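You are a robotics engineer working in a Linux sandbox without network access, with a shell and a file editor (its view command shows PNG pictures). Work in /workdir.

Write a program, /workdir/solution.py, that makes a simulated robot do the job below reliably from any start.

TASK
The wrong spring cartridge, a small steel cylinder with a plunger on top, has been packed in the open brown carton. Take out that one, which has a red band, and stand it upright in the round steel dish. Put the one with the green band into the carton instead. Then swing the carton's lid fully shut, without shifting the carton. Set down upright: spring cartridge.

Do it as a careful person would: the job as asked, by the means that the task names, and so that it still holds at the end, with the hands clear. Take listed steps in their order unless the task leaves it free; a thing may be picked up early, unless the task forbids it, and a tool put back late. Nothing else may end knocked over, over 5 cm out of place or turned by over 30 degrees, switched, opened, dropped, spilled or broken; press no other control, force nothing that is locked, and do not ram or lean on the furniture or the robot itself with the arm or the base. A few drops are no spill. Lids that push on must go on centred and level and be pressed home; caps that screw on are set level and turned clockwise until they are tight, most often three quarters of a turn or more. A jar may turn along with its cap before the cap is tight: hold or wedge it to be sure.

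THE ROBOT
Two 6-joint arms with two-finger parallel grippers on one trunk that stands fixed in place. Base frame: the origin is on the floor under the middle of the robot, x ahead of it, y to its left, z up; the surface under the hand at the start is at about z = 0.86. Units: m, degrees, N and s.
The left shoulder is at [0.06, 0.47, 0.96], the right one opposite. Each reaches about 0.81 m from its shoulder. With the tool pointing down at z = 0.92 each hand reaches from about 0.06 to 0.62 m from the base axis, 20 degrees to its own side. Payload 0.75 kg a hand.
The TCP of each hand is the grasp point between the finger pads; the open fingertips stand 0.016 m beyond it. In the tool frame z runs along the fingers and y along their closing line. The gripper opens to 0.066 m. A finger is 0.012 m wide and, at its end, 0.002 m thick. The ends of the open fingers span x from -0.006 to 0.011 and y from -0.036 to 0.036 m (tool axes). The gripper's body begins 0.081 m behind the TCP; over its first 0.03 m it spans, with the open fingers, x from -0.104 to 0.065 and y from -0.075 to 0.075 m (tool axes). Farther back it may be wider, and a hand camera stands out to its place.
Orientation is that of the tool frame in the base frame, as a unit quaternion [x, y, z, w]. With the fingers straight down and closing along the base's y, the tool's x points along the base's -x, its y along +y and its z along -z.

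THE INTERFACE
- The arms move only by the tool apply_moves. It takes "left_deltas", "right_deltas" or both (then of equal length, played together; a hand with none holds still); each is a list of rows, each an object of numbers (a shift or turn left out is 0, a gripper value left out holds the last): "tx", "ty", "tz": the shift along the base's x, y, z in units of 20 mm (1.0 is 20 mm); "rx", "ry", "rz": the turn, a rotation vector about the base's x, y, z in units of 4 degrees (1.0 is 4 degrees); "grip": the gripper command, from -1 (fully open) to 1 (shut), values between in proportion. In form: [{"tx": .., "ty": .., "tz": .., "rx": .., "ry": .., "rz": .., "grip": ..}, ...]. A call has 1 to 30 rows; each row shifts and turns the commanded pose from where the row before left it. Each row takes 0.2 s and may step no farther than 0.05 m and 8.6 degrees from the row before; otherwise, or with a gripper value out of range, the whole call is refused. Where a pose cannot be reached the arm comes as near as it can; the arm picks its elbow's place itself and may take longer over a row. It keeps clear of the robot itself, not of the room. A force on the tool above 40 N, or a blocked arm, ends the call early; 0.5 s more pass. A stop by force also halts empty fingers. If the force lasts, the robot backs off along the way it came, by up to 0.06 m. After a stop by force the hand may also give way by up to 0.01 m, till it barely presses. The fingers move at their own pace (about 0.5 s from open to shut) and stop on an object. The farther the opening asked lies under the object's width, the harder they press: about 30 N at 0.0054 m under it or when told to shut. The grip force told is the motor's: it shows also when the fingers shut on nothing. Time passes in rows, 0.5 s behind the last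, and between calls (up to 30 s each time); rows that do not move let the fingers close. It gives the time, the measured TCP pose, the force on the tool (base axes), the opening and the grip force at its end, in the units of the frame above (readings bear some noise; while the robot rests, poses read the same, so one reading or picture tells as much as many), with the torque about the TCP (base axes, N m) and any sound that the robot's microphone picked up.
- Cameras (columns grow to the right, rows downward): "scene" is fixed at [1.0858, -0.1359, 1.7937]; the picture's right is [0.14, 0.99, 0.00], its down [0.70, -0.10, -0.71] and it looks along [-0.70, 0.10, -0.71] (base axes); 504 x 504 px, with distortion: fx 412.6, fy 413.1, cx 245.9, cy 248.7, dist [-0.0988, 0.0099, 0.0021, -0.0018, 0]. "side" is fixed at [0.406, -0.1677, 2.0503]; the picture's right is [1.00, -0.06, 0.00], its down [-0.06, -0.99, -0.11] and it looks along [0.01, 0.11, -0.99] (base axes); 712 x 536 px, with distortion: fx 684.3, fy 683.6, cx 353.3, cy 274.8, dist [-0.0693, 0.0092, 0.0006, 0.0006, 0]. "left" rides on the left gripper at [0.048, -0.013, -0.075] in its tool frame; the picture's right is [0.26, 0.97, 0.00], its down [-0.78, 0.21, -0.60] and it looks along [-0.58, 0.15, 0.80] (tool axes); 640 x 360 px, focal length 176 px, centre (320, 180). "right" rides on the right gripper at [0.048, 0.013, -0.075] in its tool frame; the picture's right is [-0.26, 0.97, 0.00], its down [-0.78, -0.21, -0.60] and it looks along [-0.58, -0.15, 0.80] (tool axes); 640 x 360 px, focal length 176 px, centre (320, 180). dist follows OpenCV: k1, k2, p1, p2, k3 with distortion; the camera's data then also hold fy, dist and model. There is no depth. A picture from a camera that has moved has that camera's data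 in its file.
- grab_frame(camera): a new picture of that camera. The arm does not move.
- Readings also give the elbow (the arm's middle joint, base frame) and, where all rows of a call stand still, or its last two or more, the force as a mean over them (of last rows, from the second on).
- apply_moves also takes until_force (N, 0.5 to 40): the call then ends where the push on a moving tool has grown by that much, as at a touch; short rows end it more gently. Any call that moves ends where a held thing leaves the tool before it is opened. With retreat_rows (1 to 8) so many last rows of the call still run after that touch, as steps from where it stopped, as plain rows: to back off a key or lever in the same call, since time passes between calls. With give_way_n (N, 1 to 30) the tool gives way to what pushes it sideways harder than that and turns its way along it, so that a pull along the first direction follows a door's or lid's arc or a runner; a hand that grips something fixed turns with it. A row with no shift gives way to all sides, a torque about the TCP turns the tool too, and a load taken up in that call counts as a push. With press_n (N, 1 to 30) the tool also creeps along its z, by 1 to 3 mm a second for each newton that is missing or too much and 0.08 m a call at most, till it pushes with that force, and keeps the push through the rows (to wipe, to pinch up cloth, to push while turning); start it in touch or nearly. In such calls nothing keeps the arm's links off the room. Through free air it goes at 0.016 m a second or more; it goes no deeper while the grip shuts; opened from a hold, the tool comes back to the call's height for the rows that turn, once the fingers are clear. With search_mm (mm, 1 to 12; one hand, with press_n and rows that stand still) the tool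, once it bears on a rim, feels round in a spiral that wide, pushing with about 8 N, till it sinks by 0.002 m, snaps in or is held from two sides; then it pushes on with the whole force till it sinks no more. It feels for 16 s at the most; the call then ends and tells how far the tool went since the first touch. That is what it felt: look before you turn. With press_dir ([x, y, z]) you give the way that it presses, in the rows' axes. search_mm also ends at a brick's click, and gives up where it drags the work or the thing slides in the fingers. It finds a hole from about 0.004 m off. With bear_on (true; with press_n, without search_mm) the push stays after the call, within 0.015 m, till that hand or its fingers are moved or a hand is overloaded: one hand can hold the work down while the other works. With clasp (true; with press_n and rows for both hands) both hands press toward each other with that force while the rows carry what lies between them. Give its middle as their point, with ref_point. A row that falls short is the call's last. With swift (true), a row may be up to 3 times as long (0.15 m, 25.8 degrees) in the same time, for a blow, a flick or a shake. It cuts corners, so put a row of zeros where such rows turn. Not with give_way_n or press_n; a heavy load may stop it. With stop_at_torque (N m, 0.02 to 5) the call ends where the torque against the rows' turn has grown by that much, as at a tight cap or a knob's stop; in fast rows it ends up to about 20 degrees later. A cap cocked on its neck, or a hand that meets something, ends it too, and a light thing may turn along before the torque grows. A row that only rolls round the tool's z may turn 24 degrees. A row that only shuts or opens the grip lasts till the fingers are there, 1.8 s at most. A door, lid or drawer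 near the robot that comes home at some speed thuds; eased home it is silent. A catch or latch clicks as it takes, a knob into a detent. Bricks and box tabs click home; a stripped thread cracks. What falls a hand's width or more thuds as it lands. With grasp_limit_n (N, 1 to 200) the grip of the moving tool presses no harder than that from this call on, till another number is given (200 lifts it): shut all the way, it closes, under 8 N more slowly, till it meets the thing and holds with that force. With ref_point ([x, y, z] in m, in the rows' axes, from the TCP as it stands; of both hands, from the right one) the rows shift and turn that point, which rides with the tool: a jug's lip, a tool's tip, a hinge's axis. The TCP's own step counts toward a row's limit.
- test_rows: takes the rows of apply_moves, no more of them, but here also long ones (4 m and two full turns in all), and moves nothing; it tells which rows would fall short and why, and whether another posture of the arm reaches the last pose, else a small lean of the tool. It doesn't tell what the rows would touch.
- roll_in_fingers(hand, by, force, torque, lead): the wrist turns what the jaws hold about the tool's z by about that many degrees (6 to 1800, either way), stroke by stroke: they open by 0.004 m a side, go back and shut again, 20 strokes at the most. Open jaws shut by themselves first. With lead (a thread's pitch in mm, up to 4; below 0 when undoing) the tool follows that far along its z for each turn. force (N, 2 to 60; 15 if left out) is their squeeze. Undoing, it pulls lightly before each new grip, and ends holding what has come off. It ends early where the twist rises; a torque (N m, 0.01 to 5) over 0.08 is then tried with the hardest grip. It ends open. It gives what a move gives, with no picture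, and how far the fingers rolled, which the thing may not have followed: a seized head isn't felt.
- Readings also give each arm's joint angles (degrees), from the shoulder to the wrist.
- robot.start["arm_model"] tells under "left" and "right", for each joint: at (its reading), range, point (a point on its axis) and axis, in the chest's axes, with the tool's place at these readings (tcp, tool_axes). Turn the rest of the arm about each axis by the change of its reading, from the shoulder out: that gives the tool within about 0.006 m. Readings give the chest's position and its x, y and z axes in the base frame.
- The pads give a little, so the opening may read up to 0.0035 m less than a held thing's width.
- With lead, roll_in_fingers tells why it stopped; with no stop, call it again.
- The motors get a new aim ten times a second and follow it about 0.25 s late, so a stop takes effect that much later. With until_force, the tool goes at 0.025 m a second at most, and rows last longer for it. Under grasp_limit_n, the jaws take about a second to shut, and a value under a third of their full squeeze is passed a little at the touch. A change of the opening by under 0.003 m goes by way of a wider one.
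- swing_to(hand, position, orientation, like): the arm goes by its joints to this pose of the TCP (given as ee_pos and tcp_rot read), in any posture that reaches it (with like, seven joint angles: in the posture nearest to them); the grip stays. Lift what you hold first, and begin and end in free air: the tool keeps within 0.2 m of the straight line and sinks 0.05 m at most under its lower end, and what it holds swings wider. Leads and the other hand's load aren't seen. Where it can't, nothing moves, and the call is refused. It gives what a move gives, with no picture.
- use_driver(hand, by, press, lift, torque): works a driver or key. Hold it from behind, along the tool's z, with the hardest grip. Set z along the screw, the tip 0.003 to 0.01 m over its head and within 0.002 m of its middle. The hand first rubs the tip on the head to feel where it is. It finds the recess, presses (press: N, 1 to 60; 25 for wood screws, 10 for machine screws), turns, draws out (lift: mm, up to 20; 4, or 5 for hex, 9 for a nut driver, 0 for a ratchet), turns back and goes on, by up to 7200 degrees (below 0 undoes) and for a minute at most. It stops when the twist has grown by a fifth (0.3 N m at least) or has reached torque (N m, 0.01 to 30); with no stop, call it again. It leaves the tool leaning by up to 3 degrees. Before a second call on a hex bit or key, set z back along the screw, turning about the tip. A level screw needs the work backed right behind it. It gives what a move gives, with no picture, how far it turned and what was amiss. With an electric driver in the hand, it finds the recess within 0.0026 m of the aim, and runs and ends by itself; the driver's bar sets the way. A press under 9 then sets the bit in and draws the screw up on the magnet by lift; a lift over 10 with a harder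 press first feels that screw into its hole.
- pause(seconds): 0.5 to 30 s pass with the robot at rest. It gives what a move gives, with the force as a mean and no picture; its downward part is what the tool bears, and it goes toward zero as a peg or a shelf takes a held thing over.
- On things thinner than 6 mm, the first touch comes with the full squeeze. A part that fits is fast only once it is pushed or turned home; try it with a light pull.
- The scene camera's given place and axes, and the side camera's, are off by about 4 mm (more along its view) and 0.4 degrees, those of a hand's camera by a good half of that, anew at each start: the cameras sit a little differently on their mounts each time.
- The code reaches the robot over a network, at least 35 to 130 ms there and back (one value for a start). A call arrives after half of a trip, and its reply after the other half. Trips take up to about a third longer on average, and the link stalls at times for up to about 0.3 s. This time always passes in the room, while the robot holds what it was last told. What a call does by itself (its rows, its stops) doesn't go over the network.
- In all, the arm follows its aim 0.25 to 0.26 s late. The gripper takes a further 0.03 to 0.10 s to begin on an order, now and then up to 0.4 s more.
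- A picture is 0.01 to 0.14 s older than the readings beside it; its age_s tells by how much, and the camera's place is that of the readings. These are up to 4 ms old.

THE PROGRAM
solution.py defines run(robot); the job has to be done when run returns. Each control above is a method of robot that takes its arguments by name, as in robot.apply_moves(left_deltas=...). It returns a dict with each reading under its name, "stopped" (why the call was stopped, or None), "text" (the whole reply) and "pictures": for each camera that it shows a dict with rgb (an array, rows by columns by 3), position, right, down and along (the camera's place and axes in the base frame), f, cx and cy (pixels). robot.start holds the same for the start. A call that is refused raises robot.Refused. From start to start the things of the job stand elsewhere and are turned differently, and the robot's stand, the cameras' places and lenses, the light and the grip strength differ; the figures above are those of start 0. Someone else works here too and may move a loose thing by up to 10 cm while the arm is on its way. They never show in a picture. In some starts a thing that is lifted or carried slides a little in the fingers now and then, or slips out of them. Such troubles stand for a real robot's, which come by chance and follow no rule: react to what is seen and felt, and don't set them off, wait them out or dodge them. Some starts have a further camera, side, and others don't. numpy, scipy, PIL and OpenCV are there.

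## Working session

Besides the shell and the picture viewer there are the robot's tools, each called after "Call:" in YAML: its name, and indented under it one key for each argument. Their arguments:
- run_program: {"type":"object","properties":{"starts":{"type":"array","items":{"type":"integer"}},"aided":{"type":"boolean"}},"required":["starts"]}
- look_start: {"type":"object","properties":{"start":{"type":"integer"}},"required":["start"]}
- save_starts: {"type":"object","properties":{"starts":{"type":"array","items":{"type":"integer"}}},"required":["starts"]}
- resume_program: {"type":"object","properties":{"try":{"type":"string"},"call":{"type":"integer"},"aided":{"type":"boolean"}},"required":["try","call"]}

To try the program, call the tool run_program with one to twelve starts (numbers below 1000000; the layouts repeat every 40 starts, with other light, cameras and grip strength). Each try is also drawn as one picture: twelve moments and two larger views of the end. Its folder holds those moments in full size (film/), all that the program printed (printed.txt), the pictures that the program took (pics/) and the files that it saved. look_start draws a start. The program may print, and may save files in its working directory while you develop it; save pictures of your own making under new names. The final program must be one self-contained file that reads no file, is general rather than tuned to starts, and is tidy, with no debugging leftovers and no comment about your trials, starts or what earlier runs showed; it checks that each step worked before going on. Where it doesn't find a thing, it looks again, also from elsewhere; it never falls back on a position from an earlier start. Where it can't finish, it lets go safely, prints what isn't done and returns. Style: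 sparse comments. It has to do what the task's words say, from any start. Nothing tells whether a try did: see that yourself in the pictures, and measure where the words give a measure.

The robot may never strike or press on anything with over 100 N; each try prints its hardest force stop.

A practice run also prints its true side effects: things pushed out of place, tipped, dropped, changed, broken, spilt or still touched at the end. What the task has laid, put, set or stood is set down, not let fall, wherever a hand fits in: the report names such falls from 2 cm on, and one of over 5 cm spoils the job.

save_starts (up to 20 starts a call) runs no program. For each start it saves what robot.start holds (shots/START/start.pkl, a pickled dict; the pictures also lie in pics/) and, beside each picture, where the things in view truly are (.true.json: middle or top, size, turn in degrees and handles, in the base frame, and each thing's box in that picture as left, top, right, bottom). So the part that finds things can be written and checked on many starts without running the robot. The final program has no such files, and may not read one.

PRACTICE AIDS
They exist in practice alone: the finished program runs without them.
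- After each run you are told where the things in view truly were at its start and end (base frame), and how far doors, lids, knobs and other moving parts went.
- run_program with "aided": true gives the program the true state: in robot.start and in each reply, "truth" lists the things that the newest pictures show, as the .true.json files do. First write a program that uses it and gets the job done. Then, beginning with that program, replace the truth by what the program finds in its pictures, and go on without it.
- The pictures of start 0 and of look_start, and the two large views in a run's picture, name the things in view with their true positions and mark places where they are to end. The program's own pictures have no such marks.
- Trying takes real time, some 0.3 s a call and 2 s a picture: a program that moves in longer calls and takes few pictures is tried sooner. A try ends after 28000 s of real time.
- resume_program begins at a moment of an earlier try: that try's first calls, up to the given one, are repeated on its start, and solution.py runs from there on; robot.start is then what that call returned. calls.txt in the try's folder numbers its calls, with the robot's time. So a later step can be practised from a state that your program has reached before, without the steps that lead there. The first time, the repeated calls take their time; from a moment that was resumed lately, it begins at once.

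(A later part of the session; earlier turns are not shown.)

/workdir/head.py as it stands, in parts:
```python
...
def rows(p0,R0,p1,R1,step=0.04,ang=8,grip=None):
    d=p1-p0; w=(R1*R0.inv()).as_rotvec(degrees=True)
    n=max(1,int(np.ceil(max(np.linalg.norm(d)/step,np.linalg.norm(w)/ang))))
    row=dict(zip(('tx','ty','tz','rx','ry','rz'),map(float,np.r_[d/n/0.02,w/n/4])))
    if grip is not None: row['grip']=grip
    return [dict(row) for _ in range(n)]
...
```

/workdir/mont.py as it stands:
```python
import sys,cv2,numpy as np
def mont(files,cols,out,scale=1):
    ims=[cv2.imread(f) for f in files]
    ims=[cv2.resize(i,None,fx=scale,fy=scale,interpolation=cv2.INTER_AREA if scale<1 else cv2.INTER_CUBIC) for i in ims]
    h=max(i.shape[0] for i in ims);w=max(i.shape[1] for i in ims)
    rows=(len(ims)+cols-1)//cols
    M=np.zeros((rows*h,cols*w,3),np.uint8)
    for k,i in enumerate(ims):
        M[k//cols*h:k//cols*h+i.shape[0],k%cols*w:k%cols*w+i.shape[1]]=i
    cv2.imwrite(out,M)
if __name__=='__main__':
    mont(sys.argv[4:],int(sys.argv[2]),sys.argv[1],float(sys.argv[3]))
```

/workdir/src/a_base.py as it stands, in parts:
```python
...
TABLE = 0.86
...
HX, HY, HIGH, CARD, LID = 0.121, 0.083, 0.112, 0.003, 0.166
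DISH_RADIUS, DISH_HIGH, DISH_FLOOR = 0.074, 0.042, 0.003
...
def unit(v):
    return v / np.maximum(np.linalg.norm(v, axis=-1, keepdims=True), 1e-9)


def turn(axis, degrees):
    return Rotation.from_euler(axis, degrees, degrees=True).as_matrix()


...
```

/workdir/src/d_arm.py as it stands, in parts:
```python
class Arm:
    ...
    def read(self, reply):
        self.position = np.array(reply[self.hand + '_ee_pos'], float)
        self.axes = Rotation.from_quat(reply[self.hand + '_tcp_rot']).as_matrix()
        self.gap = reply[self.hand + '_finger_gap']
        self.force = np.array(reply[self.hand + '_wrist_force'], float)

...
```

```bash
cd /workdir; head -11 runs/009_start2/printed.txt | cut -c1-200; ls runs/009_start2/pics/*right.png | sed -n '2,13p' | xargs python3 mont.py v/a.png 3 1
```

```text
[  0.45   -0.051   0.893 -90.     -2.   ] 0.020784721806584656
red_top [ 0.447 -0.115  1.023] [-3.5   -3.582 -5.123] 0.05 [-16.8 -16.6  -7.1] [([0.45, -0.049, 0.876], 0), ([0.419, -0.188, 0.873], 0)] [[0.45, -0.05, 0.916]]
red_mid [ 0.446 -0.074  0.964] [-4.4   -4.782 -4.323] 0.05 [-17.1 -19.3  -4.5] [([0.45, -0.049, 0.876], 0), ([0.419, -0.188, 0.873], 0)] [[0.45, -0.05, 0.916]]
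red_hover [ 0.447 -0.054  0.922] [-2.7   -2.382 -1.323] 0.05 [3.1 3.1 5.6] [([0.45, -0.049, 0.876], 0), ([0.419, -0.188, 0.873], 0)] [[0.45, -0.05, 0.916]]
red_low [ 0.447 -0.054  0.888] [-3.3   -2.782 -4.523] 0.05 [4.9 4.1 5.4] [([0.45, -0.049, 0.876], 0), ([0.419, -0.188, 0.873], 0)] [[0.45, -0.05, 0.916]]
red_shut [ 0.447 -0.054  0.888] [-3.1   -2.582 -4.723] 0.019 [4.9 5.3 5.3] [([0.447, -0.047, 0.877], 4), ([0.419, -0.188, 0.873], 0)] [[0.45, -0.05, 0.916]]
red_up [ 0.449 -0.108  1.003] [ -0.7     3.018 -24.623] 0.019 [23.  21.4  5.4] [([0.448, -0.101, 0.993], 5), ([0.419, -0.188, 0.873], 0)] [[0.45, -0.05, 0.916]]
[  0.43   -0.334   0.893 -90.     -2.   ] 0.020488057442374717
dish_top [ 0.429 -0.333  1.015] [ -1.      1.118 -12.623] 0.019 [17.6  6.1  4.3] [([0.426, -0.319, 1.005], 6), ([0.419, -0.188, 0.873], 0)] [[0.45, -0.05, 0.916]]
dish_hover [ 0.427 -0.335  0.926] [-2.9   -0.482  2.777] 0.019 [2.4 1.5 5.8] [([0.425, -0.322, 0.916], 5), ([0.419, -0.188, 0.873], 0)] [[0.45, -0.05, 0.916]]
dish_low [ 0.428 -0.335  0.897] [-1.6   -0.482  7.477] 0.0187 [ 3.3  0.9 14.7] [([0.427, -0.321, 0.888], 2), ([0.419, -0.188, 0.873], 0)] [[0.45, -0.05, 0.916]]
```

View /workdir/v/a.png

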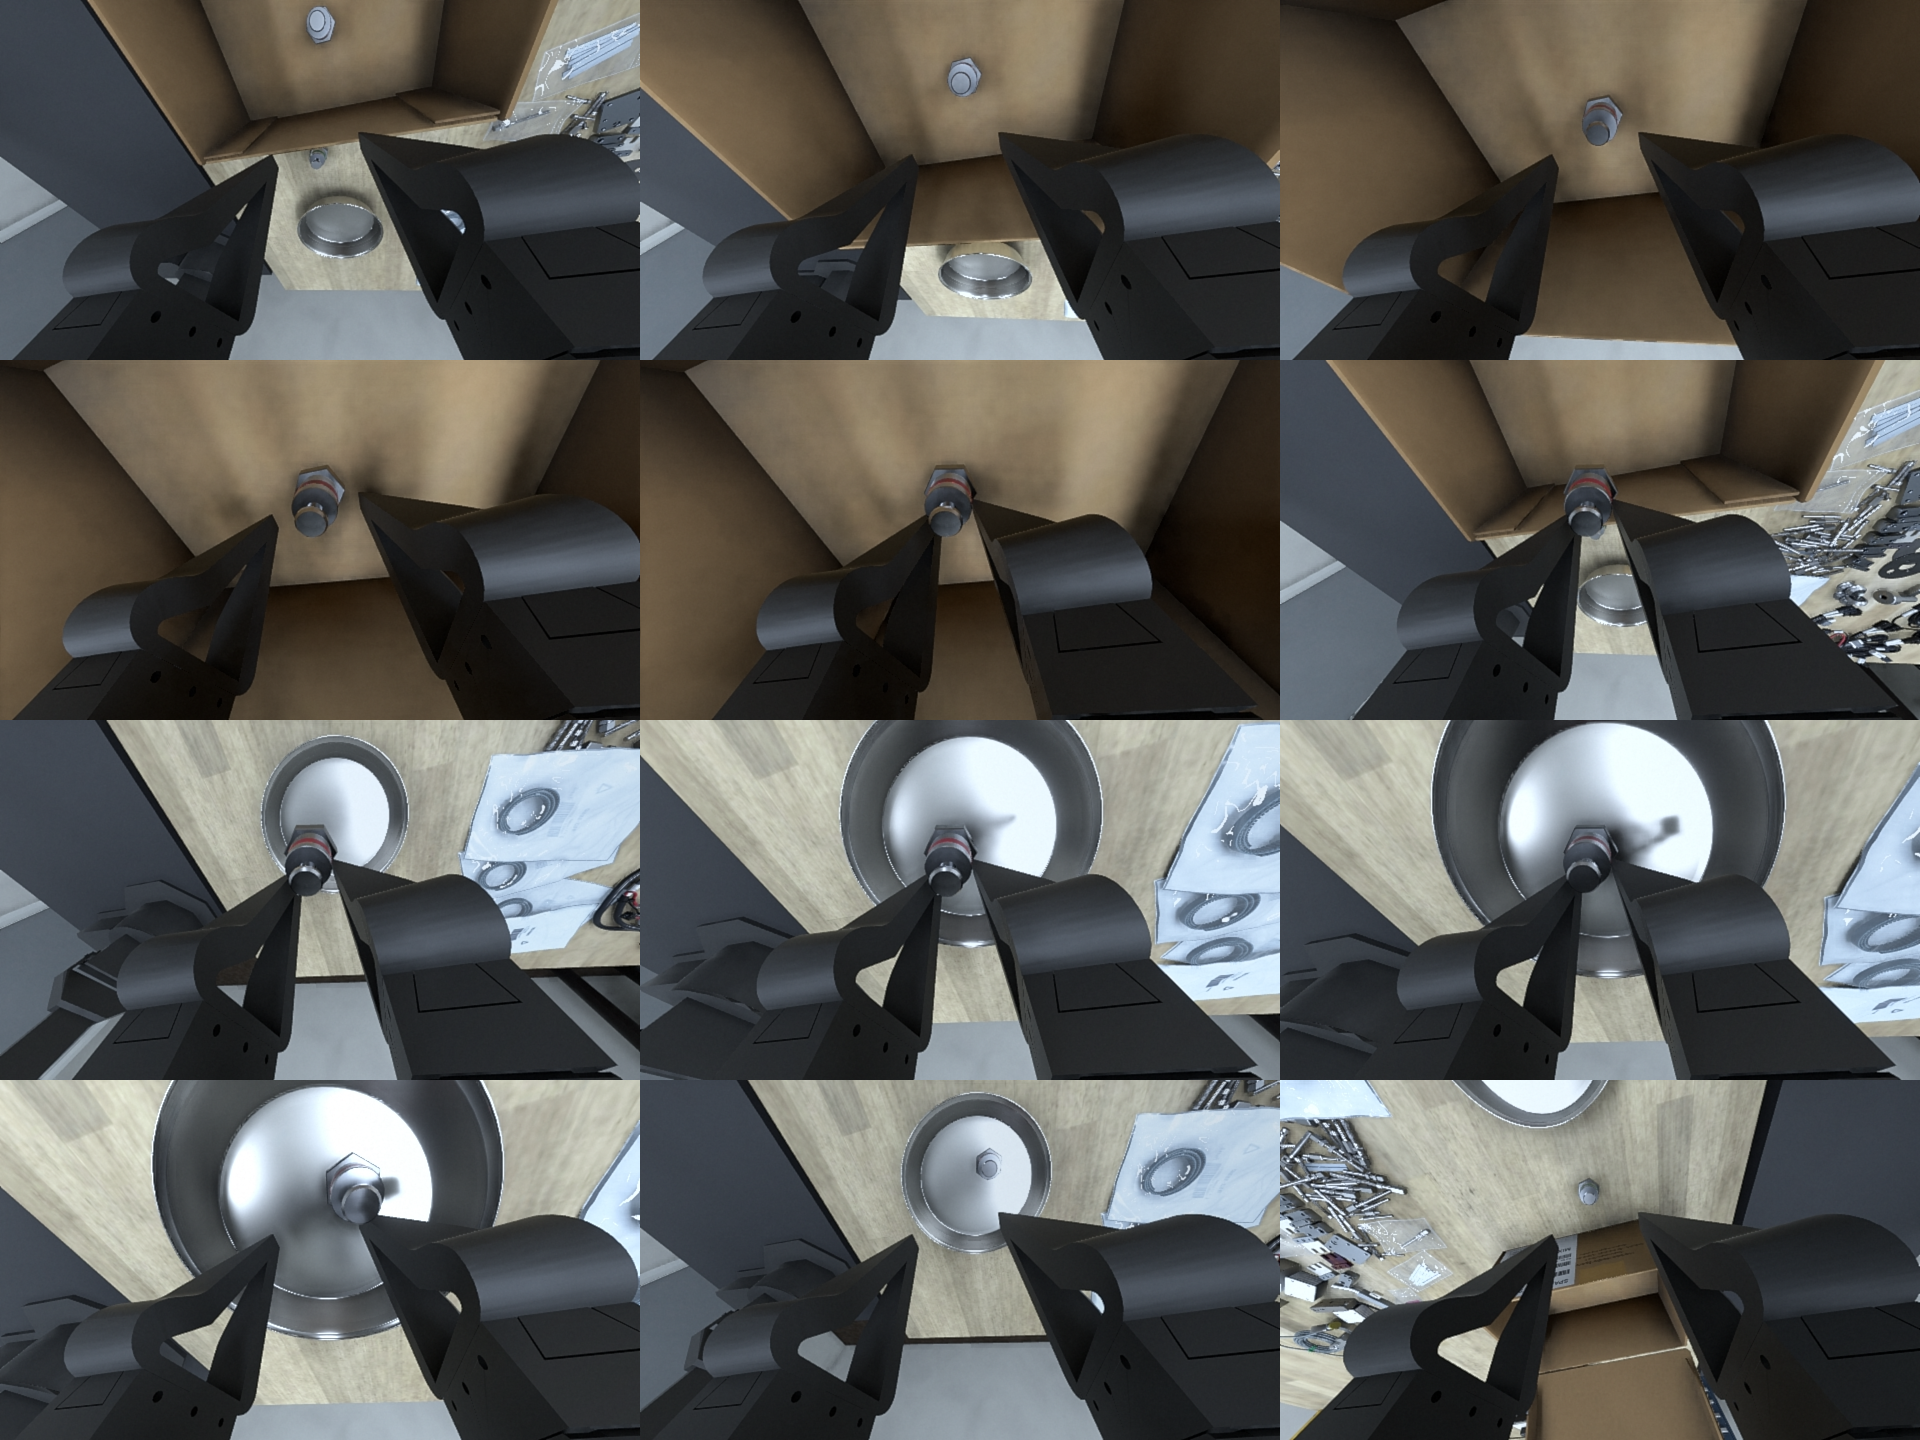

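```bash
cd /workdir; cat > z.py <<'E'
import pickle,cv2,numpy as np
L=pickle.load(open('runs/009_start2/log.pkl','rb'))
o=[]
for l in L:
    if l['tag'] in('red_hover','red_low','red_up','dish_hover','green_hover','green_low','green_up','box_open'):
        im=l['pictures']['right']['rgb'][80:200,260:380,::-1]
        o.append(cv2.resize((255*(im/255)**0.7).astype(np.uint8),None,fx=4,fy=4,interpolation=cv2.INTER_CUBIC))
cv2.imwrite('v/a.png',np.vstack([np.hstack(o[:4]),np.hstack(o[4:])]))
c=L[0]['pictures']['right'];p,R,g=L[0]['arm']
print((c['position']-p)@R,[c[k]@R for k in('right','down','along')],c['f'])
E
python3 z.py
```

```text
[ 0.04719065  0.01310072 -0.07581045] [array([-0.25372431,  0.96719771, -0.00143257]), array([-0.77619216, -0.20455537, -0.59634148]), array([-0.57720769, -0.15023717,  0.8027147 ])] 175.8
```

View /workdir/v/a.png

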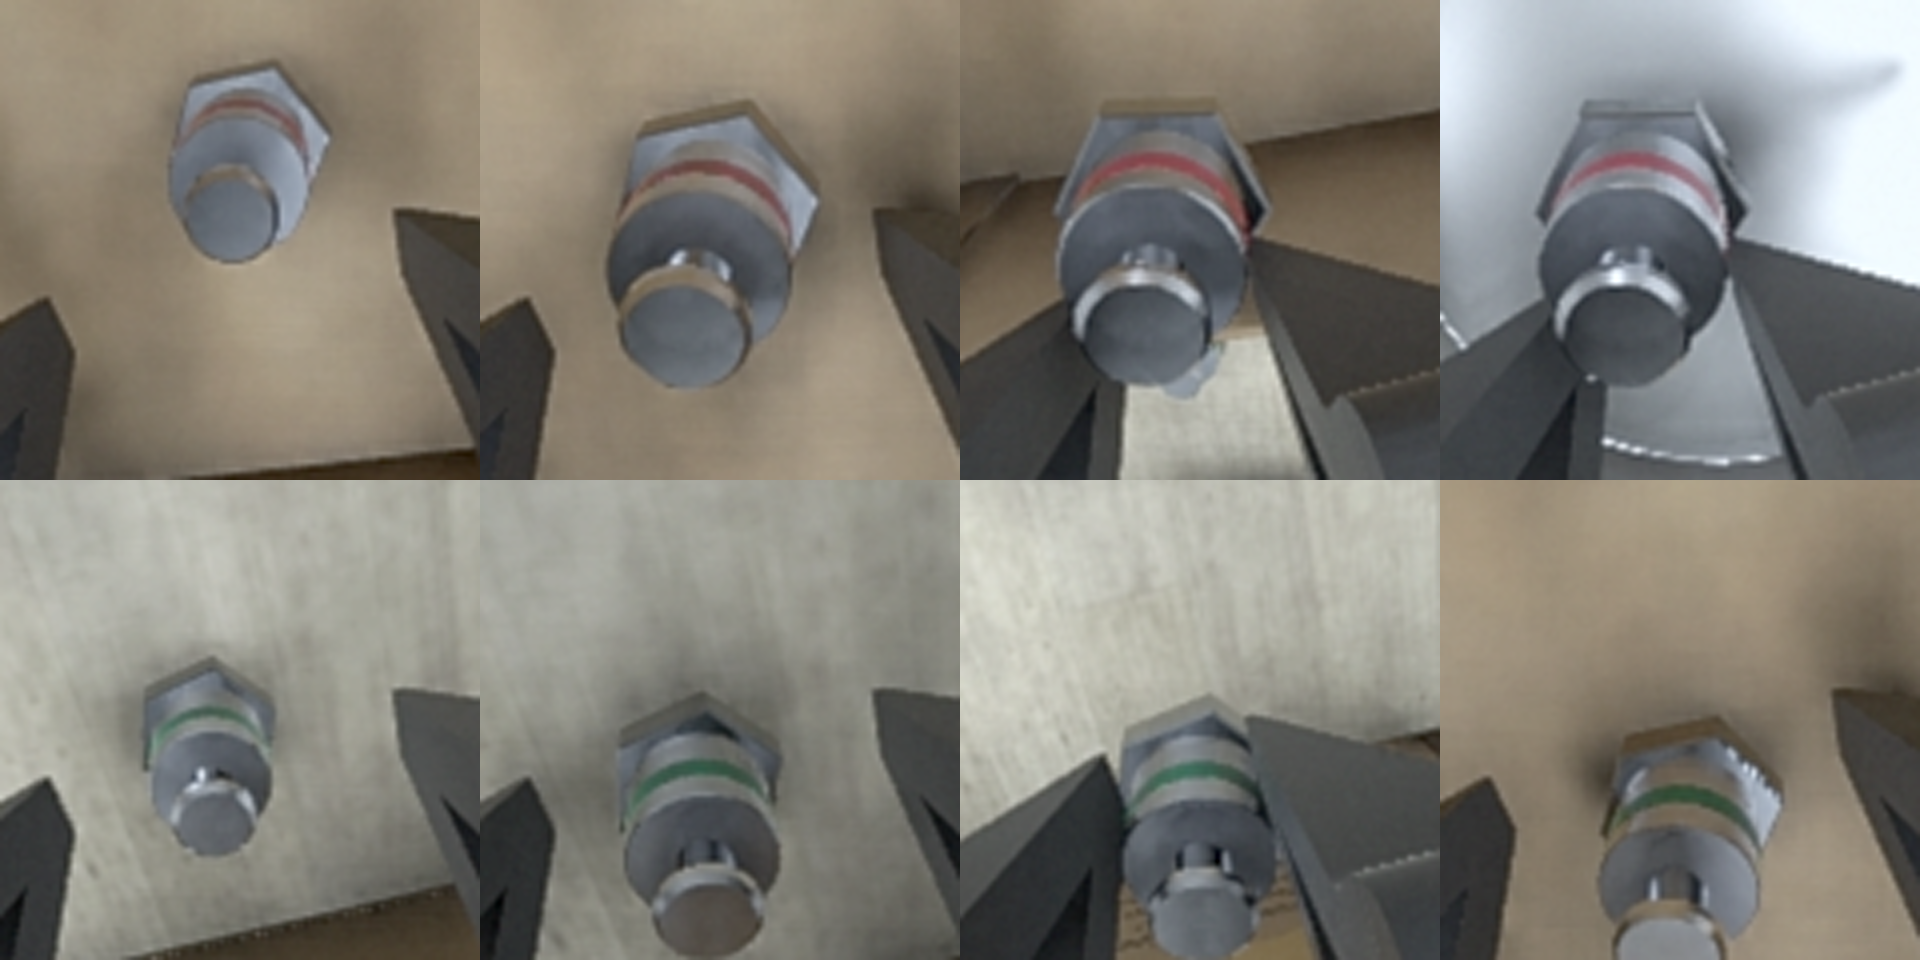

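```bash
cd /workdir; cat > src/b_see.py <<'E'
class View:
    """A picture with its camera. Given the arm that carries the camera, the fingers are left out."""

    def __init__(self, picture, arm=None):
        self.rgb = np.asarray(picture['rgb'])[..., :3].astype(np.float32) / 255
        self.position = np.array(picture['position'], float)
        self.axes = np.array([picture['right'], picture['down'], picture['along']], float)
        self.focal = np.array([picture['f'], picture.get('fy') or picture['f']])
        self.centre = np.array([picture['cx'], picture['cy']])
        self.dist = picture.get('dist')
        self.free = np.ones(self.rgb.shape[:2], np.float32)
        self.fields = {}
        if arm is not None:
            self.tcp, self.tool = arm.position, arm.axes
            for side in (-1, 1):
                outline = self.pixels(finger_points(arm.gap, side) @ arm.axes.T + arm.position)
                cv2.fillConvexPoly(self.free, cv2.convexHull(outline.round().astype(np.int32)), 0)

    def pixels(self, points):
        local = ((points - self.position).reshape(-1, 3) @ self.axes.T).reshape(np.shape(points))
        flat = local[..., :2] / np.maximum(local[..., 2:], 1e-3)
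        if self.dist is not None:
            k1, k2, p1, p2, k3 = self.dist
            x, y = flat[..., 0], flat[..., 1]
            r2 = np.minimum(x * x + y * y, 2)
            gain = 1 + r2 * (k1 + r2 * (k2 + r2 * k3))
            flat = np.stack([x * gain + 2 * p1 * x * y + p2 * (r2 + 2 * x * x),
                             y * gain + 2 * p2 * x * y + p1 * (r2 + 2 * y * y)], -1)
        return flat * self.focal + self.centre

    def sample(self, image, pixels):
        flat = np.clip(pixels, -50, 5000).astype(np.float32).reshape(-1, pixels.shape[-2], 2)
        values = np.concatenate([cv2.remap(image, flat[i:i + 30000], None, cv2.INTER_LINEAR)
                                 for i in range(0, len(flat), 30000)])
        return values.reshape(pixels.shape[:-1] + image.shape[2:])

    def tones(self, blur=0.6):
        """Log brightness, red against green, and yellow against blue."""
        r, g, b = cv2.split(np.log(cv2.GaussianBlur(self.rgb, (0, 0), blur) + 0.12))
        return cv2.merge([(r + g + b) / 3, r - g, (r + g) / 2 - b])

    def field(self, blur):
        """Edge strength, saturating toward 1, as a vector at twice the edge's angle."""
        if blur not in self.fields:
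            tones = self.tones() * np.float32([1, 2.5, 2])
            gx, gy = (cv2.Scharr(tones, cv2.CV_32F, *order, scale=1 / 32) for order in ((1, 0), (0, 1)))
            xx, yy, xy = (gx * gx).sum(-1), (gy * gy).sum(-1), (gx * gy).sum(-1)
            size = np.sqrt(xx + yy) + 1e-6
            scale = cv2.erode(self.free, np.ones((5, 5))) / (size * (size + 0.06))
            field = cv2.merge([(yy - xx) * scale, -2 * xy * scale])
            self.fields[blur] = cv2.GaussianBlur(field, (0, 0), blur) * (1 + blur / 2) if blur else field
        return self.fields[blur]

    def match(self, points, directions, blur):
        """How well the picture's edges run through the points along the directions (-1 to 1 each)."""
        pixels = self.pixels(points)
        dx, dy = np.moveaxis(unit(self.pixels(points + 0.001 * directions) - pixels), -1, 0)
        field = self.sample(self.field(blur), pixels)
        return field[..., 0] * (dx * dx - dy * dy) + field[..., 1] * 2 * dx * dy

    def sees(self, points):
        return self.sample(self.free, self.pixels(points).reshape(1, -1, 2)).reshape(np.shape(points)[:-1]) > 0.99


def finger_points(gap, side):
    """Corners of one finger, in the tool frame."""
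    rings = ((-75, -20, 20, 27), (-58, -29, 26, 27), (-42, -26, 26, 25), (-14, -15, 16, 14), (16, -4, 8, 2))
    return np.array([(x, side * (gap * 500 + y), z) for z, low, high, thick in rings
                     for x in (low, high) for y in (0, thick)]) / 1000


def climb(score, start, spread, rounds=10, count=160):
    """Maximise score (of a batch of parameter rows) by repeatedly sampling round the best rows."""
    random = np.random.default_rng(0)
    mean = best = np.array(start, float)
    shape = np.diag(spread).astype(float)
    for _ in range(rounds):
        trials = mean + random.standard_normal((count, len(shape))) @ shape / np.sqrt(len(shape) / len(mean))
        trials[0] = best
        scores = score(trials)
        order = np.argsort(-scores)[:count // 8]
        best = trials[order[0]]
        shape = (trials[order] - mean) * np.sqrt(len(mean) / len(order)) / np.sqrt(len(mean)) * np.sqrt(len(order) / len(mean))
        mean = trials[order].mean(0)
    return best, float(scores.max())


def line_points(corners, spacing):
    """Points and directions along a chain of corners."""
    points, directions = [], []
    for a, b in zip(np.array(corners[:-1], float), np.array(corners[1:], float)):
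        count = max(2, round(np.linalg.norm(b - a) / spacing))
        points.append(a + np.outer((np.arange(count) + 0.5) / count, b - a))
        directions.append(np.tile(unit(b - a), (count, 1)))
    return np.vstack(points), np.vstack(directions)


def ring_points(radius, height, count):
    angles = np.arange(count) * 2 * np.pi / count
    cos, sin = np.cos(angles), np.sin(angles)
    return np.c_[radius * cos, radius * sin, np.full(count, height)], np.c_[-sin, cos, 0 * cos]


def joined(parts):
    return tuple(np.vstack(column) for column in zip(*parts))


E
python3 - <<'E'
import re
s=open('/workdir/src/b_see.py').read()
a=s.index('def climb');b=s.index('def line_points')
s=s[:a]+'''def climb(score, start, spread, rounds=10, count=160):
    """Maximise score (of a batch of parameter rows) by sampling round the best rows, again and again."""
    random = np.random.default_rng(0)
    mean = best = np.array(start, float)
    shape = np.diag(np.array(spread, float))
    for _ in range(rounds):
        trials = mean + random.standard_normal((count, len(shape))) @ shape
        trials[0] = best
        scores = score(trials)
        elite = trials[np.argsort(-scores)[:count // 8]]
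        shape = (elite - mean) / np.sqrt(len(elite))
        best, mean = elite[0], elite.mean(0)
    return best, float(scores.max())


'''+s[b:]
open('/workdir/src/b_see.py','w').write(s)
E
cat > t_cal.py <<'E'
exec(open('src/a_base.py').read()+open('src/b_see.py').read())
import pickle,types
np.set_printoptions(precision=2,suppress=True,linewidth=170)
L={l['tag']:l for l in pickle.load(open('runs/009_start2/log.pkl','rb'))}
def view(l):
    p,R,g=l['arm'];return View(l['pictures']['right'],types.SimpleNamespace(position=p,axes=R,gap=g))
# hand clicked seeds: centre of head top, in crop coords (x4)
seeds={'red_hover':(232,218),'red_low':(684-480,335),'green_hover':(213,823-480),'green_low':(708-480,920-480),'red_up':(1146-960,335)}
def model(d,eye):
    rb,zb1,zb2,rh,zh,zf,rband=d
    parts=[ring_points(rh,zh,20),ring_points(rb,0.027,28)]
    out=[]
    for z in(zb1,zb2): parts.append(ring_points(rb,z,28))
    hexa=[(0.015*np.cos(a),0.015*np.sin(a),0) for a in np.arange(7)*np.pi/3]
    for z in(0,zf): parts.append(line_points(np.array(hexa)+(0,0,z),0.004))
    return joined(parts)
def vis(P,eye,d):
    rb,zb1,zb2,rh,zh,zf,_=d
    ok=np.ones(len(P),bool);D=unit(eye-P)
    t=np.arange(0.0012,0.06,0.0006)
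    Q=P[:,None]+t[None,:,None]*D[:,None];r=np.hypot(Q[...,0],Q[...,1]);z=Q[...,2]
    for R_,a,b in((0.0128,0,zf),(rb-0.0001,0,0.027),(rh-0.0001,zh-0.003,zh)): ok&=~((r<R_)&(z>a)&(z<b)).any(1)
    return ok
d=np.array([0.0105,0.013,0.019,0.006,0.040,0.005,0])
V={k:view(L[k]) for k in seeds};X={}
def world(x,P):
    R=Rotation.from_euler('xyz',x[:,3:6],degrees=True).as_matrix()
    R=(Rotation.from_rotvec(np.c_[x[:,3:5],0*x[:,0]],degrees=True)*Rotation.from_euler('z',x[:,5],degrees=True)).as_matrix()
    return P[0]@R.transpose(0,2,1)+x[:,None,:3],P[1]@R.transpose(0,2,1),R
for k,s in seeds.items():
    v=V[k];px=np.array(s)/4-0.375+(260,80);ray=np.r_[(px-v.centre)/v.focal,1]@v.axes
    z=0.903 if 'up' not in k else v.tcp[2]+0.015
    X[k]=np.r_[v.position+ray*(z-v.position[2])/ray[2]-(0,0,0.04),0,0,0]
for it in range(5):
    M={}
    for k,v in V.items():
        best=None
        for spin in((0,20,40) if it==0 else (X[k][5],)):
            x=X[k].copy();x[5]=spin
            for blur,sp in(((1.5,1),(0,0.3)) if it==0 else ((0,0.3),)):
                R=world(x[None],(np.zeros((1,3)),)*2)[2][0];eye=(v.position-x[:3])@R
                P=model(d,eye);ok=vis(P[0],eye,d);P=(P[0][ok],P[1][ok])
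                x,s=climb(lambda t:v.match(*world(t,P)[:2],blur).mean(1),x,np.array([0.002,0.002,0.003,5,5,10])*sp,20,300)
            if best is None or s>best[1]: best=(x,s,ok)
        X[k],s,M[k]=best
        if it==4: print(k,X[k][:3]*1000,X[k][3:],round(s,2),'in tool',(X[k][:3]-v.tcp)@v.tool*1000)
    def sc(T):
        o=[]
        for t in T:
            P=model(t,None);o.append(np.mean([v.match(*world(X[k][None],(P[0][M[k]],P[1][M[k]]))[:2],0).mean() for k,v in V.items()]))
        return np.array(o)
    d,s=climb(sc,d,np.array([0.3,1,1,0.3,1,1,0])*1e-3,5,64);print(d*1000,s)
o=[]
for k,v in V.items():
    im=cv2.resize((v.rgb**0.7*255*(0.6+0.4*v.free[...,None])).astype(np.uint8)[80:200,260:380,::-1],None,fx=4,fy=4,interpolation=cv2.INTER_CUBIC)
    P=model(d,None)
    for p in v.pixels(world(X[k][None],(P[0][M[k]],P[1][M[k]]))[0][0]): cv2.circle(im,tuple(((p-(260,80))*4+1.5).round().astype(int)),1,(0,255,255),-1)
    o.append(im)
cv2.imwrite('v/a.png',np.hstack(o[:4]))
E
time python3 t_cal.py
```

```text
[10.61 12.43 19.86  5.93 40.    4.64  0.  ] 0.608349275704122
[10.61 12.26 20.03  5.89 40.1   4.59  0.  ] 0.6108793723300302
[10.61 12.26 20.03  5.89 40.1   4.59  0.  ] 0.6109335603954004
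[10.61 12.14 20.02  5.87 40.17  4.5   0.  ] 0.6116938937163475
red_hover [452.17 -43.21 871.68] [-5.9  -1.35 -2.03] 0.67 in tool [ 9.89  5.12 50.04]
red_low [449.   -44.47 864.71] [-4.1  -2.53 -4.07] 0.7 in tool [ 9.46  2.47 23.78]
green_hover [ 427.03 -183.72  862.13] [ 0.71 -4.74 11.28] 0.58 in tool [-10.43 -11.25  59.48]
green_low [ 424.47 -181.17  861.29] [ 2.08 -4.   11.19] 0.57 in tool [-7.32 -6.68 29.56]
red_up [445.91 -96.37 980.53] [-4.34  5.08 44.03] 0.55 in tool [12.18 -2.69 22.79]
[10.61 12.14 20.02  5.87 40.17  4.5   0.  ] 0.6124337848656537
real	0m10.167s
user	0m9.873s
sys	0m0.153s
```

View /workdir/v/a.png

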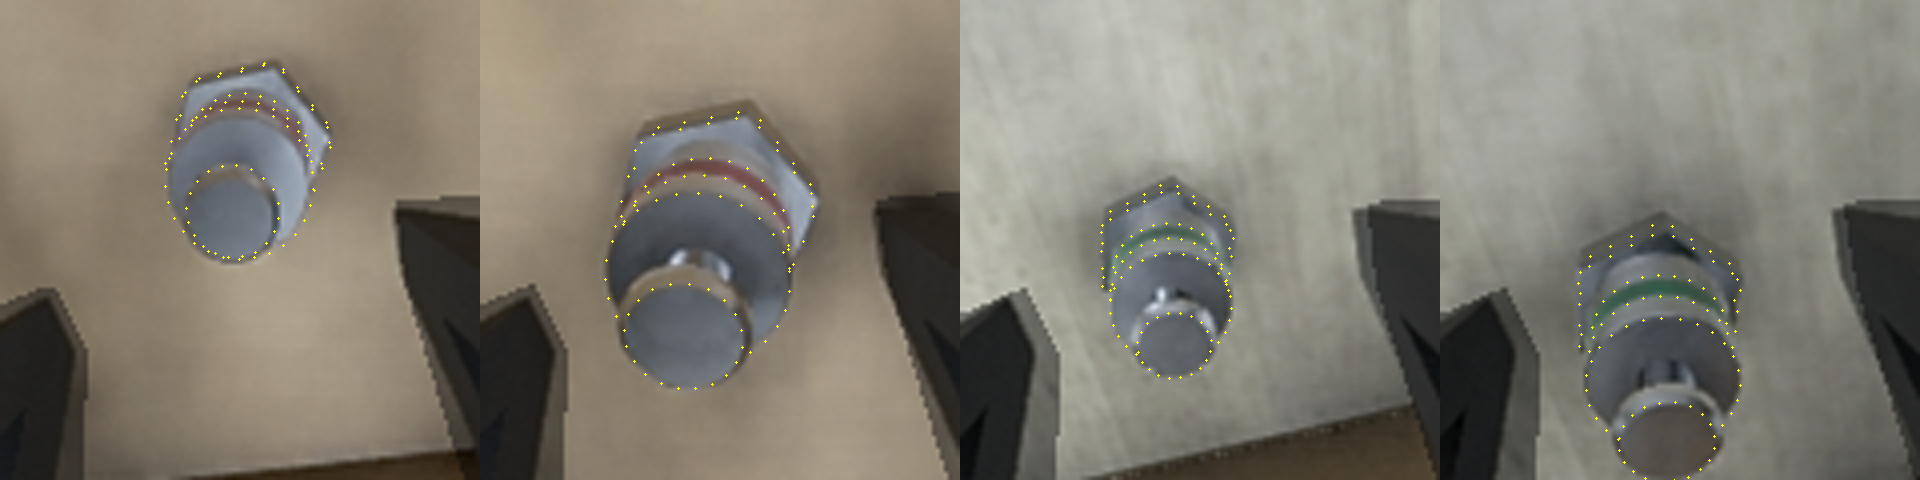

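```bash
cd /workdir; cat > src/b2_things.py <<'E'
def lid_point(x, along, angle, out=0.0):
    """A point on the lid, in the carton's frame."""
    cos, sin = np.cos(np.radians(angle)), np.sin(np.radians(angle))
    return np.stack(np.broadcast_arrays(x, HY - along * cos + out * sin, HIGH + along * sin + out * cos), -1)


def hidden_by_carton(points, eye, lid):
    """Which points (carton frame) the walls or the lid hide from the eye."""
    rays = eye - points
    points = points + 0.005 * unit(rays)
    hinge = np.array([-HX, HY, HIGH])
    faces = [((-HX, s * HY, 0), (2 * HX, 0, 0), (0, 0, HIGH)) for s in (-1, 1)]
    faces += [((s * HX, -HY, 0), (0, 2 * HY, 0), (0, 0, HIGH)) for s in (-1, 1)]
    faces.append((hinge, (2 * HX, 0, 0), lid_point(-HX, LID, lid) - hinge))
    hidden = np.zeros(points.shape[:-1], bool)
    for corner, a, b in np.array(faces, float):
        normal = np.cross(a, b)
        share = (corner - points) @ normal / (rays @ normal + 1e-12)
        hit = points + share[..., None] * rays - corner
        hidden |= (share > 0) & (share < 1) & (abs(hit @ a / (a @ a) - 0.5) < 0.5) & (abs(hit @ b / (b @ b) - 0.5) < 0.5)
    return hidden


def box_edges(spacing):
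    def loop(inset, z):
        return [(a * (HX - inset), b * (HY - inset), z) for a, b in ((1, 1), (1, -1), (-1, -1), (-1, 1), (1, 1))]
    chains = [loop(0, HIGH), loop(0, 0), loop(CARD, CARD)]
    chains += [[(a * HX, b * HY, 0), (a * HX, b * HY, HIGH)] for a in (-1, 1) for b in (-1, 1)]
    return joined(line_points(chain, spacing) for chain in chains)


def lid_edges(angle, spacing):
    return line_points([lid_point(x, along, angle, CARD) for x, along in ((-HX, 0), (-HX, LID), (HX, LID), (HX, 0))], spacing)


def carton_frame(points, carton):
    return (points - (carton[0], carton[1], TABLE)) @ turn('z', carton[2])


def in_sight(view, edges, carton):
    keep = ~hidden_by_carton(edges[0], carton_frame(view.position, carton), carton[3])
    return edges[0][keep], edges[1][keep]


def on_table(edges, rows):
    """The edges set on the table at each row's x, y and yaw."""
    axes = turn('z', rows[:, 2:3]).reshape(-1, 3, 3).transpose(0, 2, 1)
    return edges[0] @ axes + np.c_[rows[:, :2], np.full(len(rows), TABLE)][:, None], edges[1] @ axes


def grid(*ranges):
    return np.stack(np.meshgrid(*ranges, indexing='ij'), -1).reshape(-1, len(ranges))


def peaks(rows, scores, count, apart):
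    """Indices of the best rows that lie apart from each other."""
    found, scores = [], scores.copy()
    for _ in range(count):
        found.append(int(np.argmax(scores)))
        scores[np.linalg.norm(rows[:, :2] - rows[found[-1], :2], axis=1) < apart] = -np.inf
    return found


def in_batches(score, rows, size=2000):
    return np.concatenate([score(rows[i:i + size]) for i in range(0, len(rows), size)])


def lid_angle(views, carton):
    angles = np.arange(0, 176, 1.0)
    scores = np.zeros(len(angles))
    for view, (i, angle) in itertools.product(views, enumerate(angles)):
        points, directions = on_table(lid_edges(angle, 0.01), np.array([carton[:3]]))
        scores[i] += view.match(points, directions, 1.5).mean()
    return angles[np.argmax(scores)]


def find_carton(views, near=None):
    """(x, y, yaw, lid angle) of the carton, and how well it fits."""
    def scorer(guess, spacing, blur, with_lid, used):
        edges = joined([box_edges(spacing)] + [lid_edges(guess[3], spacing)] * with_lid)
        shown = [(view, in_sight(view, edges, guess)) for view in used]
        return lambda rows: np.mean([view.match(*on_table(e, rows), blur).mean(1) for view, e in shown], 0)

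    if near is None:
        guess = (0.45, 0.0, 0.0, 110.0)
        rows = grid(np.arange(0.25, 0.7, 0.01), np.arange(-0.35, 0.3, 0.01), np.arange(-30, 31, 6))
    else:
        guess = near
        rows = grid(np.arange(-0.12, 0.121, 0.01), np.arange(-0.12, 0.121, 0.01), np.arange(-24, 25, 6)) + near[:3]
    scores = in_batches(scorer(guess, 0.04, 2.5, False, views), rows)
    fits = []
    for i in peaks(rows, scores, 4, 0.025):
        row, _ = climb(scorer((*rows[i], guess[3]), 0.02, 1.5, False, views), rows[i], (0.006, 0.006, 3), 5, 80)
        carton = (*row, lid_angle(views, row))
        each = [climb(scorer(carton, 0.01, 0.7, True, [view]), row, (0.004, 0.004, 1), 5, 64) for view in views]
        fits.append((np.r_[np.mean([row for row, _ in each], 0), carton[3]], np.mean([fit for _, fit in each])))
    return max(fits, key=lambda fit: fit[1])


def find_dish(views, near=None, within=0.13):
    """(x, y) of the dish, and how well it fits."""
    edges = joined([ring_points(DISH_RADIUS, DISH_HIGH, 36), ring_points(DISH_INNER, DISH_FLOOR, 24)])

    def scorer(blur, used):
        def score(rows):
            points = edges[0] + np.c_[rows, np.full(len(rows), TABLE)][:, None]
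            return np.mean([view.match(points, edges[1], blur).mean(1) for view in used], 0)
        return score

    if near is None:
        rows = grid(np.arange(0.15, 0.7, 0.006), np.arange(-0.7, 0.3, 0.006))
    else:
        rows = grid(*[np.arange(-within, within, 0.005)] * 2) + near
    fits = []
    for i in peaks(rows, in_batches(scorer(2, views), rows), 4, 0.02):
        each = [climb(scorer(0.7, [view]), rows[i], (0.005, 0.005), 5, 64) for view in views]
        weights = np.maximum([fit for _, fit in each], 0.01) ** 2
        fits.append((np.average([row for row, _ in each], 0, weights), np.mean([fit for _, fit in each])))
    return max(fits, key=lambda fit: fit[1])


E
sed -i 's/^DISH_RADIUS.*/DISH_RADIUS, DISH_HIGH, DISH_INNER, DISH_FLOOR = 0.072, 0.042, 0.052, 0.014/' src/a_base.py
cat > common.py <<'E'
import glob,pickle,json,types,time,sys,os
exec(''.join(open(f).read() for f in sorted(glob.glob('/workdir/src/[a-d]*.py'))))
np.set_printoptions(precision=2,suppress=True,linewidth=170)
def shot(s):
    st=pickle.load(open(f'shots/{s}/start.pkl','rb'));th={}
    for c in st['pictures']:
        for x in json.load(open(f'shots/{s}/pics/000_{c}.true.json'))['things']:
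            n=x['name']
            if n=='spring cartridge': n='red' if x['centre'][2]>0.875 else 'green'
            th[n]=np.array(x.get('centre',x.get('top')))
    return st,th
def hview(l,h='right'):
    p,R,g=l['arm'];return View(l['pictures'][h],types.SimpleNamespace(position=p,axes=R,gap=g))
def draw(v,pts,scale=2,crop=None,gamma=0.8):
    im=(v.rgb**gamma*255*(0.6+0.4*v.free[...,None])).astype(np.uint8)[...,::-1]
    o=np.zeros(2)
    if crop is not None:
        c,r=crop;o=np.array(c).round().astype(int)-r
        im=cv2.copyMakeBorder(im,400,400,400,400,0)[o[1]+400:o[1]+400+2*r,o[0]+400:o[0]+400+2*r]
    im=cv2.resize(im,None,fx=scale,fy=scale,interpolation=cv2.INTER_CUBIC)
    for P,col in zip(pts,((0,255,255),(255,0,255),(0,255,0))):
        for p in v.pixels(np.reshape(P,(-1,3))):
            if np.abs(p).max()<5000: cv2.circle(im,tuple(((p-o+0.5)*scale-0.5).round().astype(int).tolist()),1,col,-1)
    return im
def tile(ims,cols,out='v/a.png'):
    h=max(i.shape[0] for i in ims);w=max(i.shape[1] for i in ims)
    M=np.zeros(((len(ims)+cols-1)//cols*h,cols*w,3),np.uint8)
    for k,i in enumerate(ims): M[k//cols*h:k//cols*h+i.shape[0],k%cols*w:k%cols*w+i.shape[1]]=i
    cv2.imwrite(out,M)
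E
cat > t_glob.py <<'E'
from common import *
for s in range(int(sys.argv[1]),40,int(sys.argv[2])):
    st,th=shot(s);o=[s];t=time.time()
    V=[View(st['pictures'][c]) for c in('scene','side')]
    for vs in(V[:1],V):
        c,f=find_carton(vs);d,g=find_dish(vs)
        o+=['|',((c[:2]-th['parts carton'][:2])*1000).round(),c[2:].round(1),round(f,2),((d-th['dish'][:2])*1000).round(),round(g,2)]
    print(*o,round(time.time()-t,1))
E
export OMP_NUM_THREADS=1; (python3 t_glob.py 0 2 > o1 &  python3 t_glob.py 1 2 > o2; wait); sort -n o1 o2
```

```text
0 | [-8. -7.] [ -0.1 110. ] 0.78 [-6. -7.] 0.67 | [-4. -8.] [-0.2  1. ] 0.73 [-8. -8.] 0.56 4.3
1 | [ 2. -9.] [-0.  0.] 0.73 [ 6. -9.] 0.53 | [ 2. -8.] [-0.3  0. ] 0.71 [-1. -5.] 0.48 4.0
2 | [-3. 11.] [0.3 0. ] 0.77 [-6.  9.] 0.63 | [-2.  9.] [0.2 0. ] 0.72 [-10.  10.] 0.53 4.5
3 | [-10.   1.] [ -0.4 109. ] 0.78 [0. 2.] 0.42 | [-5.  1.] [ -0.1 109. ] 0.7 [-1. -1.] 0.45 5.3
4 | [-6. -2.] [ -0.1 108. ] 0.7 [-2. -5.] 0.51 | [-1.  0.] [ -0.2 109. ] 0.71 [ 0. -3.] 0.51 4.4
5 | [-13.  -1.] [  0.5 108. ] 0.76 [-7. -7.] 0.56 | [-8. -0.] [0.3 0. ] 0.74 [-9. -6.] 0.52 4.3
6 | [ 2. -1.] [-0.5  0. ] 0.79 [ 4. -2.] 0.68 | [ 2. -2.] [-0.3  0. ] 0.75 [-2.  1.] 0.57 3.9
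7 | [ 1. -2.] [0.2 0. ] 0.75 [ 3. -3.] 0.58 | [-1.  0.] [0.1 0. ] 0.72 [-0. -1.] 0.51 4.0
8 | [-4.  8.] [  0.1 110. ] 0.8 [0. 4.] 0.5 | [-3.  2.] [-0.2  0. ] 0.76 [-1. -0.] 0.5 3.9
9 | [-10.   6.] [-0.1  0. ] 0.76 [-7.  8.] 0.52 | [-4.  2.] [0. 0.] 0.74 [-11.   3.] 0.47 3.8
10 | [-4. -7.] [-0.2  0. ] 0.74 [-2. -5.] 0.6 | [-3. -2.] [-0.5  0. ] 0.72 [-4. -4.] 0.54 3.7
11 | [4. 1.] [0.1 0. ] 0.74 [ 2. -3.] 0.56 | [2. 4.] [ -0.2 109. ] 0.7 [-1.  2.] 0.52 3.7
12 | [-12.   7.] [-0.7  0. ] 0.76 [-9.  3.] 0.53 | [-7.  3.] [-0.1  0. ] 0.73 [-7. -1.] 0.52 3.9
13 | [ 2. 11.] [  0.2 109. ] 0.8 [130. 310.] 0.3 | [-1.  4.] [-0.  0.] 0.76 [-5. -7.] 0.38 3.9
14 | [ 4. -1.] [  1.3 110. ] 0.77 [ 8. -7.] 0.57 | [-1. -1.] [  0.4 110. ] 0.72 [-3. -1.] 0.53 3.8
15 | [-3.  7.] [0.5 0. ] 0.78 [-5.  5.] 0.57 | [1. 5.] [0.4 0. ] 0.74 [-7.  6.] 0.5 3.7
16 | [ 3. -2.] [0.6 0. ] 0.76 [12.  0.] 0.59 | [ 2. -1.] [0.4 0. ] 0.73 [ 6. -2.] 0.52 3.8
17 | [-7.  6.] [-0.3  0. ] 0.81 [-2.  5.] 0.6 | [-4.  5.] [0.2 0. ] 0.79 [-4.  8.] 0.53 3.6
18 | [-2.  0.] [-0.6  0. ] 0.71 [0. 4.] 0.56 | [-2.  0.] [-0.7  0. ] 0.72 [-6.  6.] 0.52 4.2
19 | [-6.  8.] [-0.2  0. ] 0.74 [-1.  7.] 0.68 | [-1.  8.] [-0.4  0. ] 0.63 [-4. 11.] 0.58 3.7
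20 | [-0. -3.] [0.4 0. ] 0.75 [-2. -6.] 0.58 | [0. 3.] [0.4 0. ] 0.75 [-6. -1.] 0.53 3.6
21 | [ 1. -3.] [  0.6 110. ] 0.82 [  0. -19.] 0.48 | [3. 1.] [  0.2 109. ] 0.75 [-7.  2.] 0.46 3.9
22 | [-1.  6.] [  0.2 110. ] 0.8 [7. 2.] 0.52 | [1. 3.] [0.1 0. ] 0.76 [ 3. -0.] 0.51 3.9
23 | [-2. -0.] [-0.2  0. ] 0.78 [4. 1.] 0.57 | [-0. -1.] [0.1 0. ] 0.73 [-5. -0.] 0.52 3.9
24 | [3. 7.] [ -0.1 109. ] 0.78 [9. 2.] 0.5 | [4. 4.] [-0.2  0. ] 0.72 [-10.   1.] 0.49 4.0
25 | [-2.  5.] [-0.6  0. ] 0.75 [-2.  2.] 0.58 | [1. 4.] [-0.3  0. ] 0.64 [0. 1.] 0.53 4.1
26 | [-7. -8.] [-0.5  0. ] 0.82 [ -1. -10.] 0.61 | [-2. -5.] [ -0.2 111. ] 0.73 [-1. -8.] 0.56 3.8
27 | [-9.  5.] [-0.6  0. ] 0.79 [-7.  5.] 0.59 | [-4.  3.] [-0.3  0. ] 0.75 [-10.   7.] 0.51 3.9
28 | [-3. -1.] [0.3 0. ] 0.81 [-1. -3.] 0.53 | [-3. -2.] [0.2 0. ] 0.76 [-3. -6.] 0.52 4.0
29 | [ 6. -8.] [-0.4  0. ] 0.64 [ 9. -9.] 0.58 | [ 0. -2.] [-0.2  0. ] 0.69 [ 4. -7.] 0.54 3.9
30 | [-5.  8.] [0.7 0. ] 0.71 [-8.  9.] 0.34 | [-5.  2.] [0.2 1. ] 0.66 [-16.   8.] 0.38 3.9
31 | [-10.   4.] [-0.3  0. ] 0.84 [-7. -1.] 0.61 | [-4.  0.] [-0.2  0. ] 0.78 [-5. -3.] 0.56 3.8
32 | [4. 6.] [0.5 0. ] 0.73 [1. 3.] 0.59 | [2. 4.] [0.3 0. ] 0.73 [-4.  3.] 0.53 3.8
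33 | [-10.   2.] [-0.4  0. ] 0.8 [-5.  1.] 0.64 | [-3.  1.] [0.7 0. ] 0.72 [-9.  0.] 0.54 3.8
34 | [14. -5.] [-0.4  0. ] 0.73 [13. -8.] 0.55 | [ 6. -1.] [  0. 109.] 0.66 [ 8. -4.] 0.46 3.8
35 | [-2. -5.] [0. 0.] 0.76 [-20.  -7.] 0.37 | [-1. -4.] [0. 0.] 0.75 [-3. -3.] 0.41 3.5
36 | [ -4. -12.] [-0.2  0. ] 0.76 [ -2. -12.] 0.58 | [-2. -6.] [-0.3  0. ] 0.72 [-3. -8.] 0.54 3.6
37 | [-9.  8.] [0. 0.] 0.68 [-6. 12.] 0.65 | [-4.  6.] [-0.2  0. ] 0.69 [-4.  8.] 0.57 3.7
38 | [ 7. -7.] [-0.1  0. ] 0.76 [  3. -11.] 0.58 | [ 1. -2.] [0.7 0. ] 0.7 [-4. -3.] 0.53 3.6
39 | [-1. -2.] [0. 0.] 0.79 [ 3. -1.] 0.56 | [ 1. -4.] [-0.2  0. ] 0.77 [ 3. -5.] 0.5 3.8
```

```bash
cd /workdir; cat > t_dish.py <<'E'
from common import *
ims=[];D=[]
for s in (0,2,3,4,6,8,10,11,17,20,22,31):
    st,th=shot(s)
    for c in('scene','side'):
        v=View(st['pictures'][c]);ca,_=find_carton([v],near=np.r_[th['parts carton'][:2],0,110])
        D.append((v,th['dish'][:2]+ca[:2]-th['parts carton'][:2]))
def prof(zs,rs):
    M=np.zeros((len(zs),len(rs)))
    for v,d in D:
        for i,z in enumerate(zs):
            for j,r in enumerate(rs):
                P,T=ring_points(r,z,48);M[i,j]+=v.match(P+np.r_[d,TABLE],T,0).mean()/len(D)
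    return M
rs=np.arange(0.046,0.082,0.002);zs=np.arange(0,0.05,0.004)
print(rs*1000);M=prof(zs,rs)
for z,m in zip(zs,M): print(round(z*1000),(m*100).round().astype(int))
for v,d in D[:16]:
    ims.append(draw(v,[ring_points(0.072,0.042,30)[0]+np.r_[d,TABLE],ring_points(0.052,0.014,30)[0]+np.r_[d,TABLE]],4,(v.pixels(np.r_[d,0.89]),55)))
tile(ims[:8],4)
E
python3 t_dish.py
```

```text
[46. 48. 50. 52. 54. 56. 58. 60. 62. 64. 66. 68. 70. 72. 74. 76. 78. 80.]
0 [ 8 10 11 14 17 21 27 34 40 46 46 41 37 35 32 31 29 27]
4 [ 7  9 11 13 16 21 28 37 45 49 47 41 37 34 33 31 29 28]
8 [ 6  8 10 12 15 19 29 42 54 55 48 38 34 32 32 31 30 30]
12 [ 5  6  8 11 13 19 30 47 60 60 48 34 29 29 30 31 32 32]
16 [ 5  6  7 10 13 21 35 50 60 60 45 32 27 27 28 32 34 34]
20 [ 5  6  8 11 16 25 38 51 58 53 37 30 30 30 30 33 35 34]
24 [ 6  8 11 14 19 28 38 46 51 45 33 29 31 34 36 36 35 34]
28 [ 8 11 14 17 21 28 32 38 42 39 32 29 32 37 41 42 39 36]
32 [11 13 15 17 21 24 28 32 34 33 29 29 36 43 48 47 42 36]
36 [12 13 14 17 19 22 25 27 27 26 26 30 42 51 54 51 42 33]
40 [11 12 14 16 18 20 22 23 23 24 27 33 45 53 55 55 44 30]
44 [11 12 14 15 16 18 19 21 22 25 28 34 44 51 54 55 44 28]
48 [10 12 13 13 15 17 19 22 24 26 27 33 42 49 51 49 39 25]
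```

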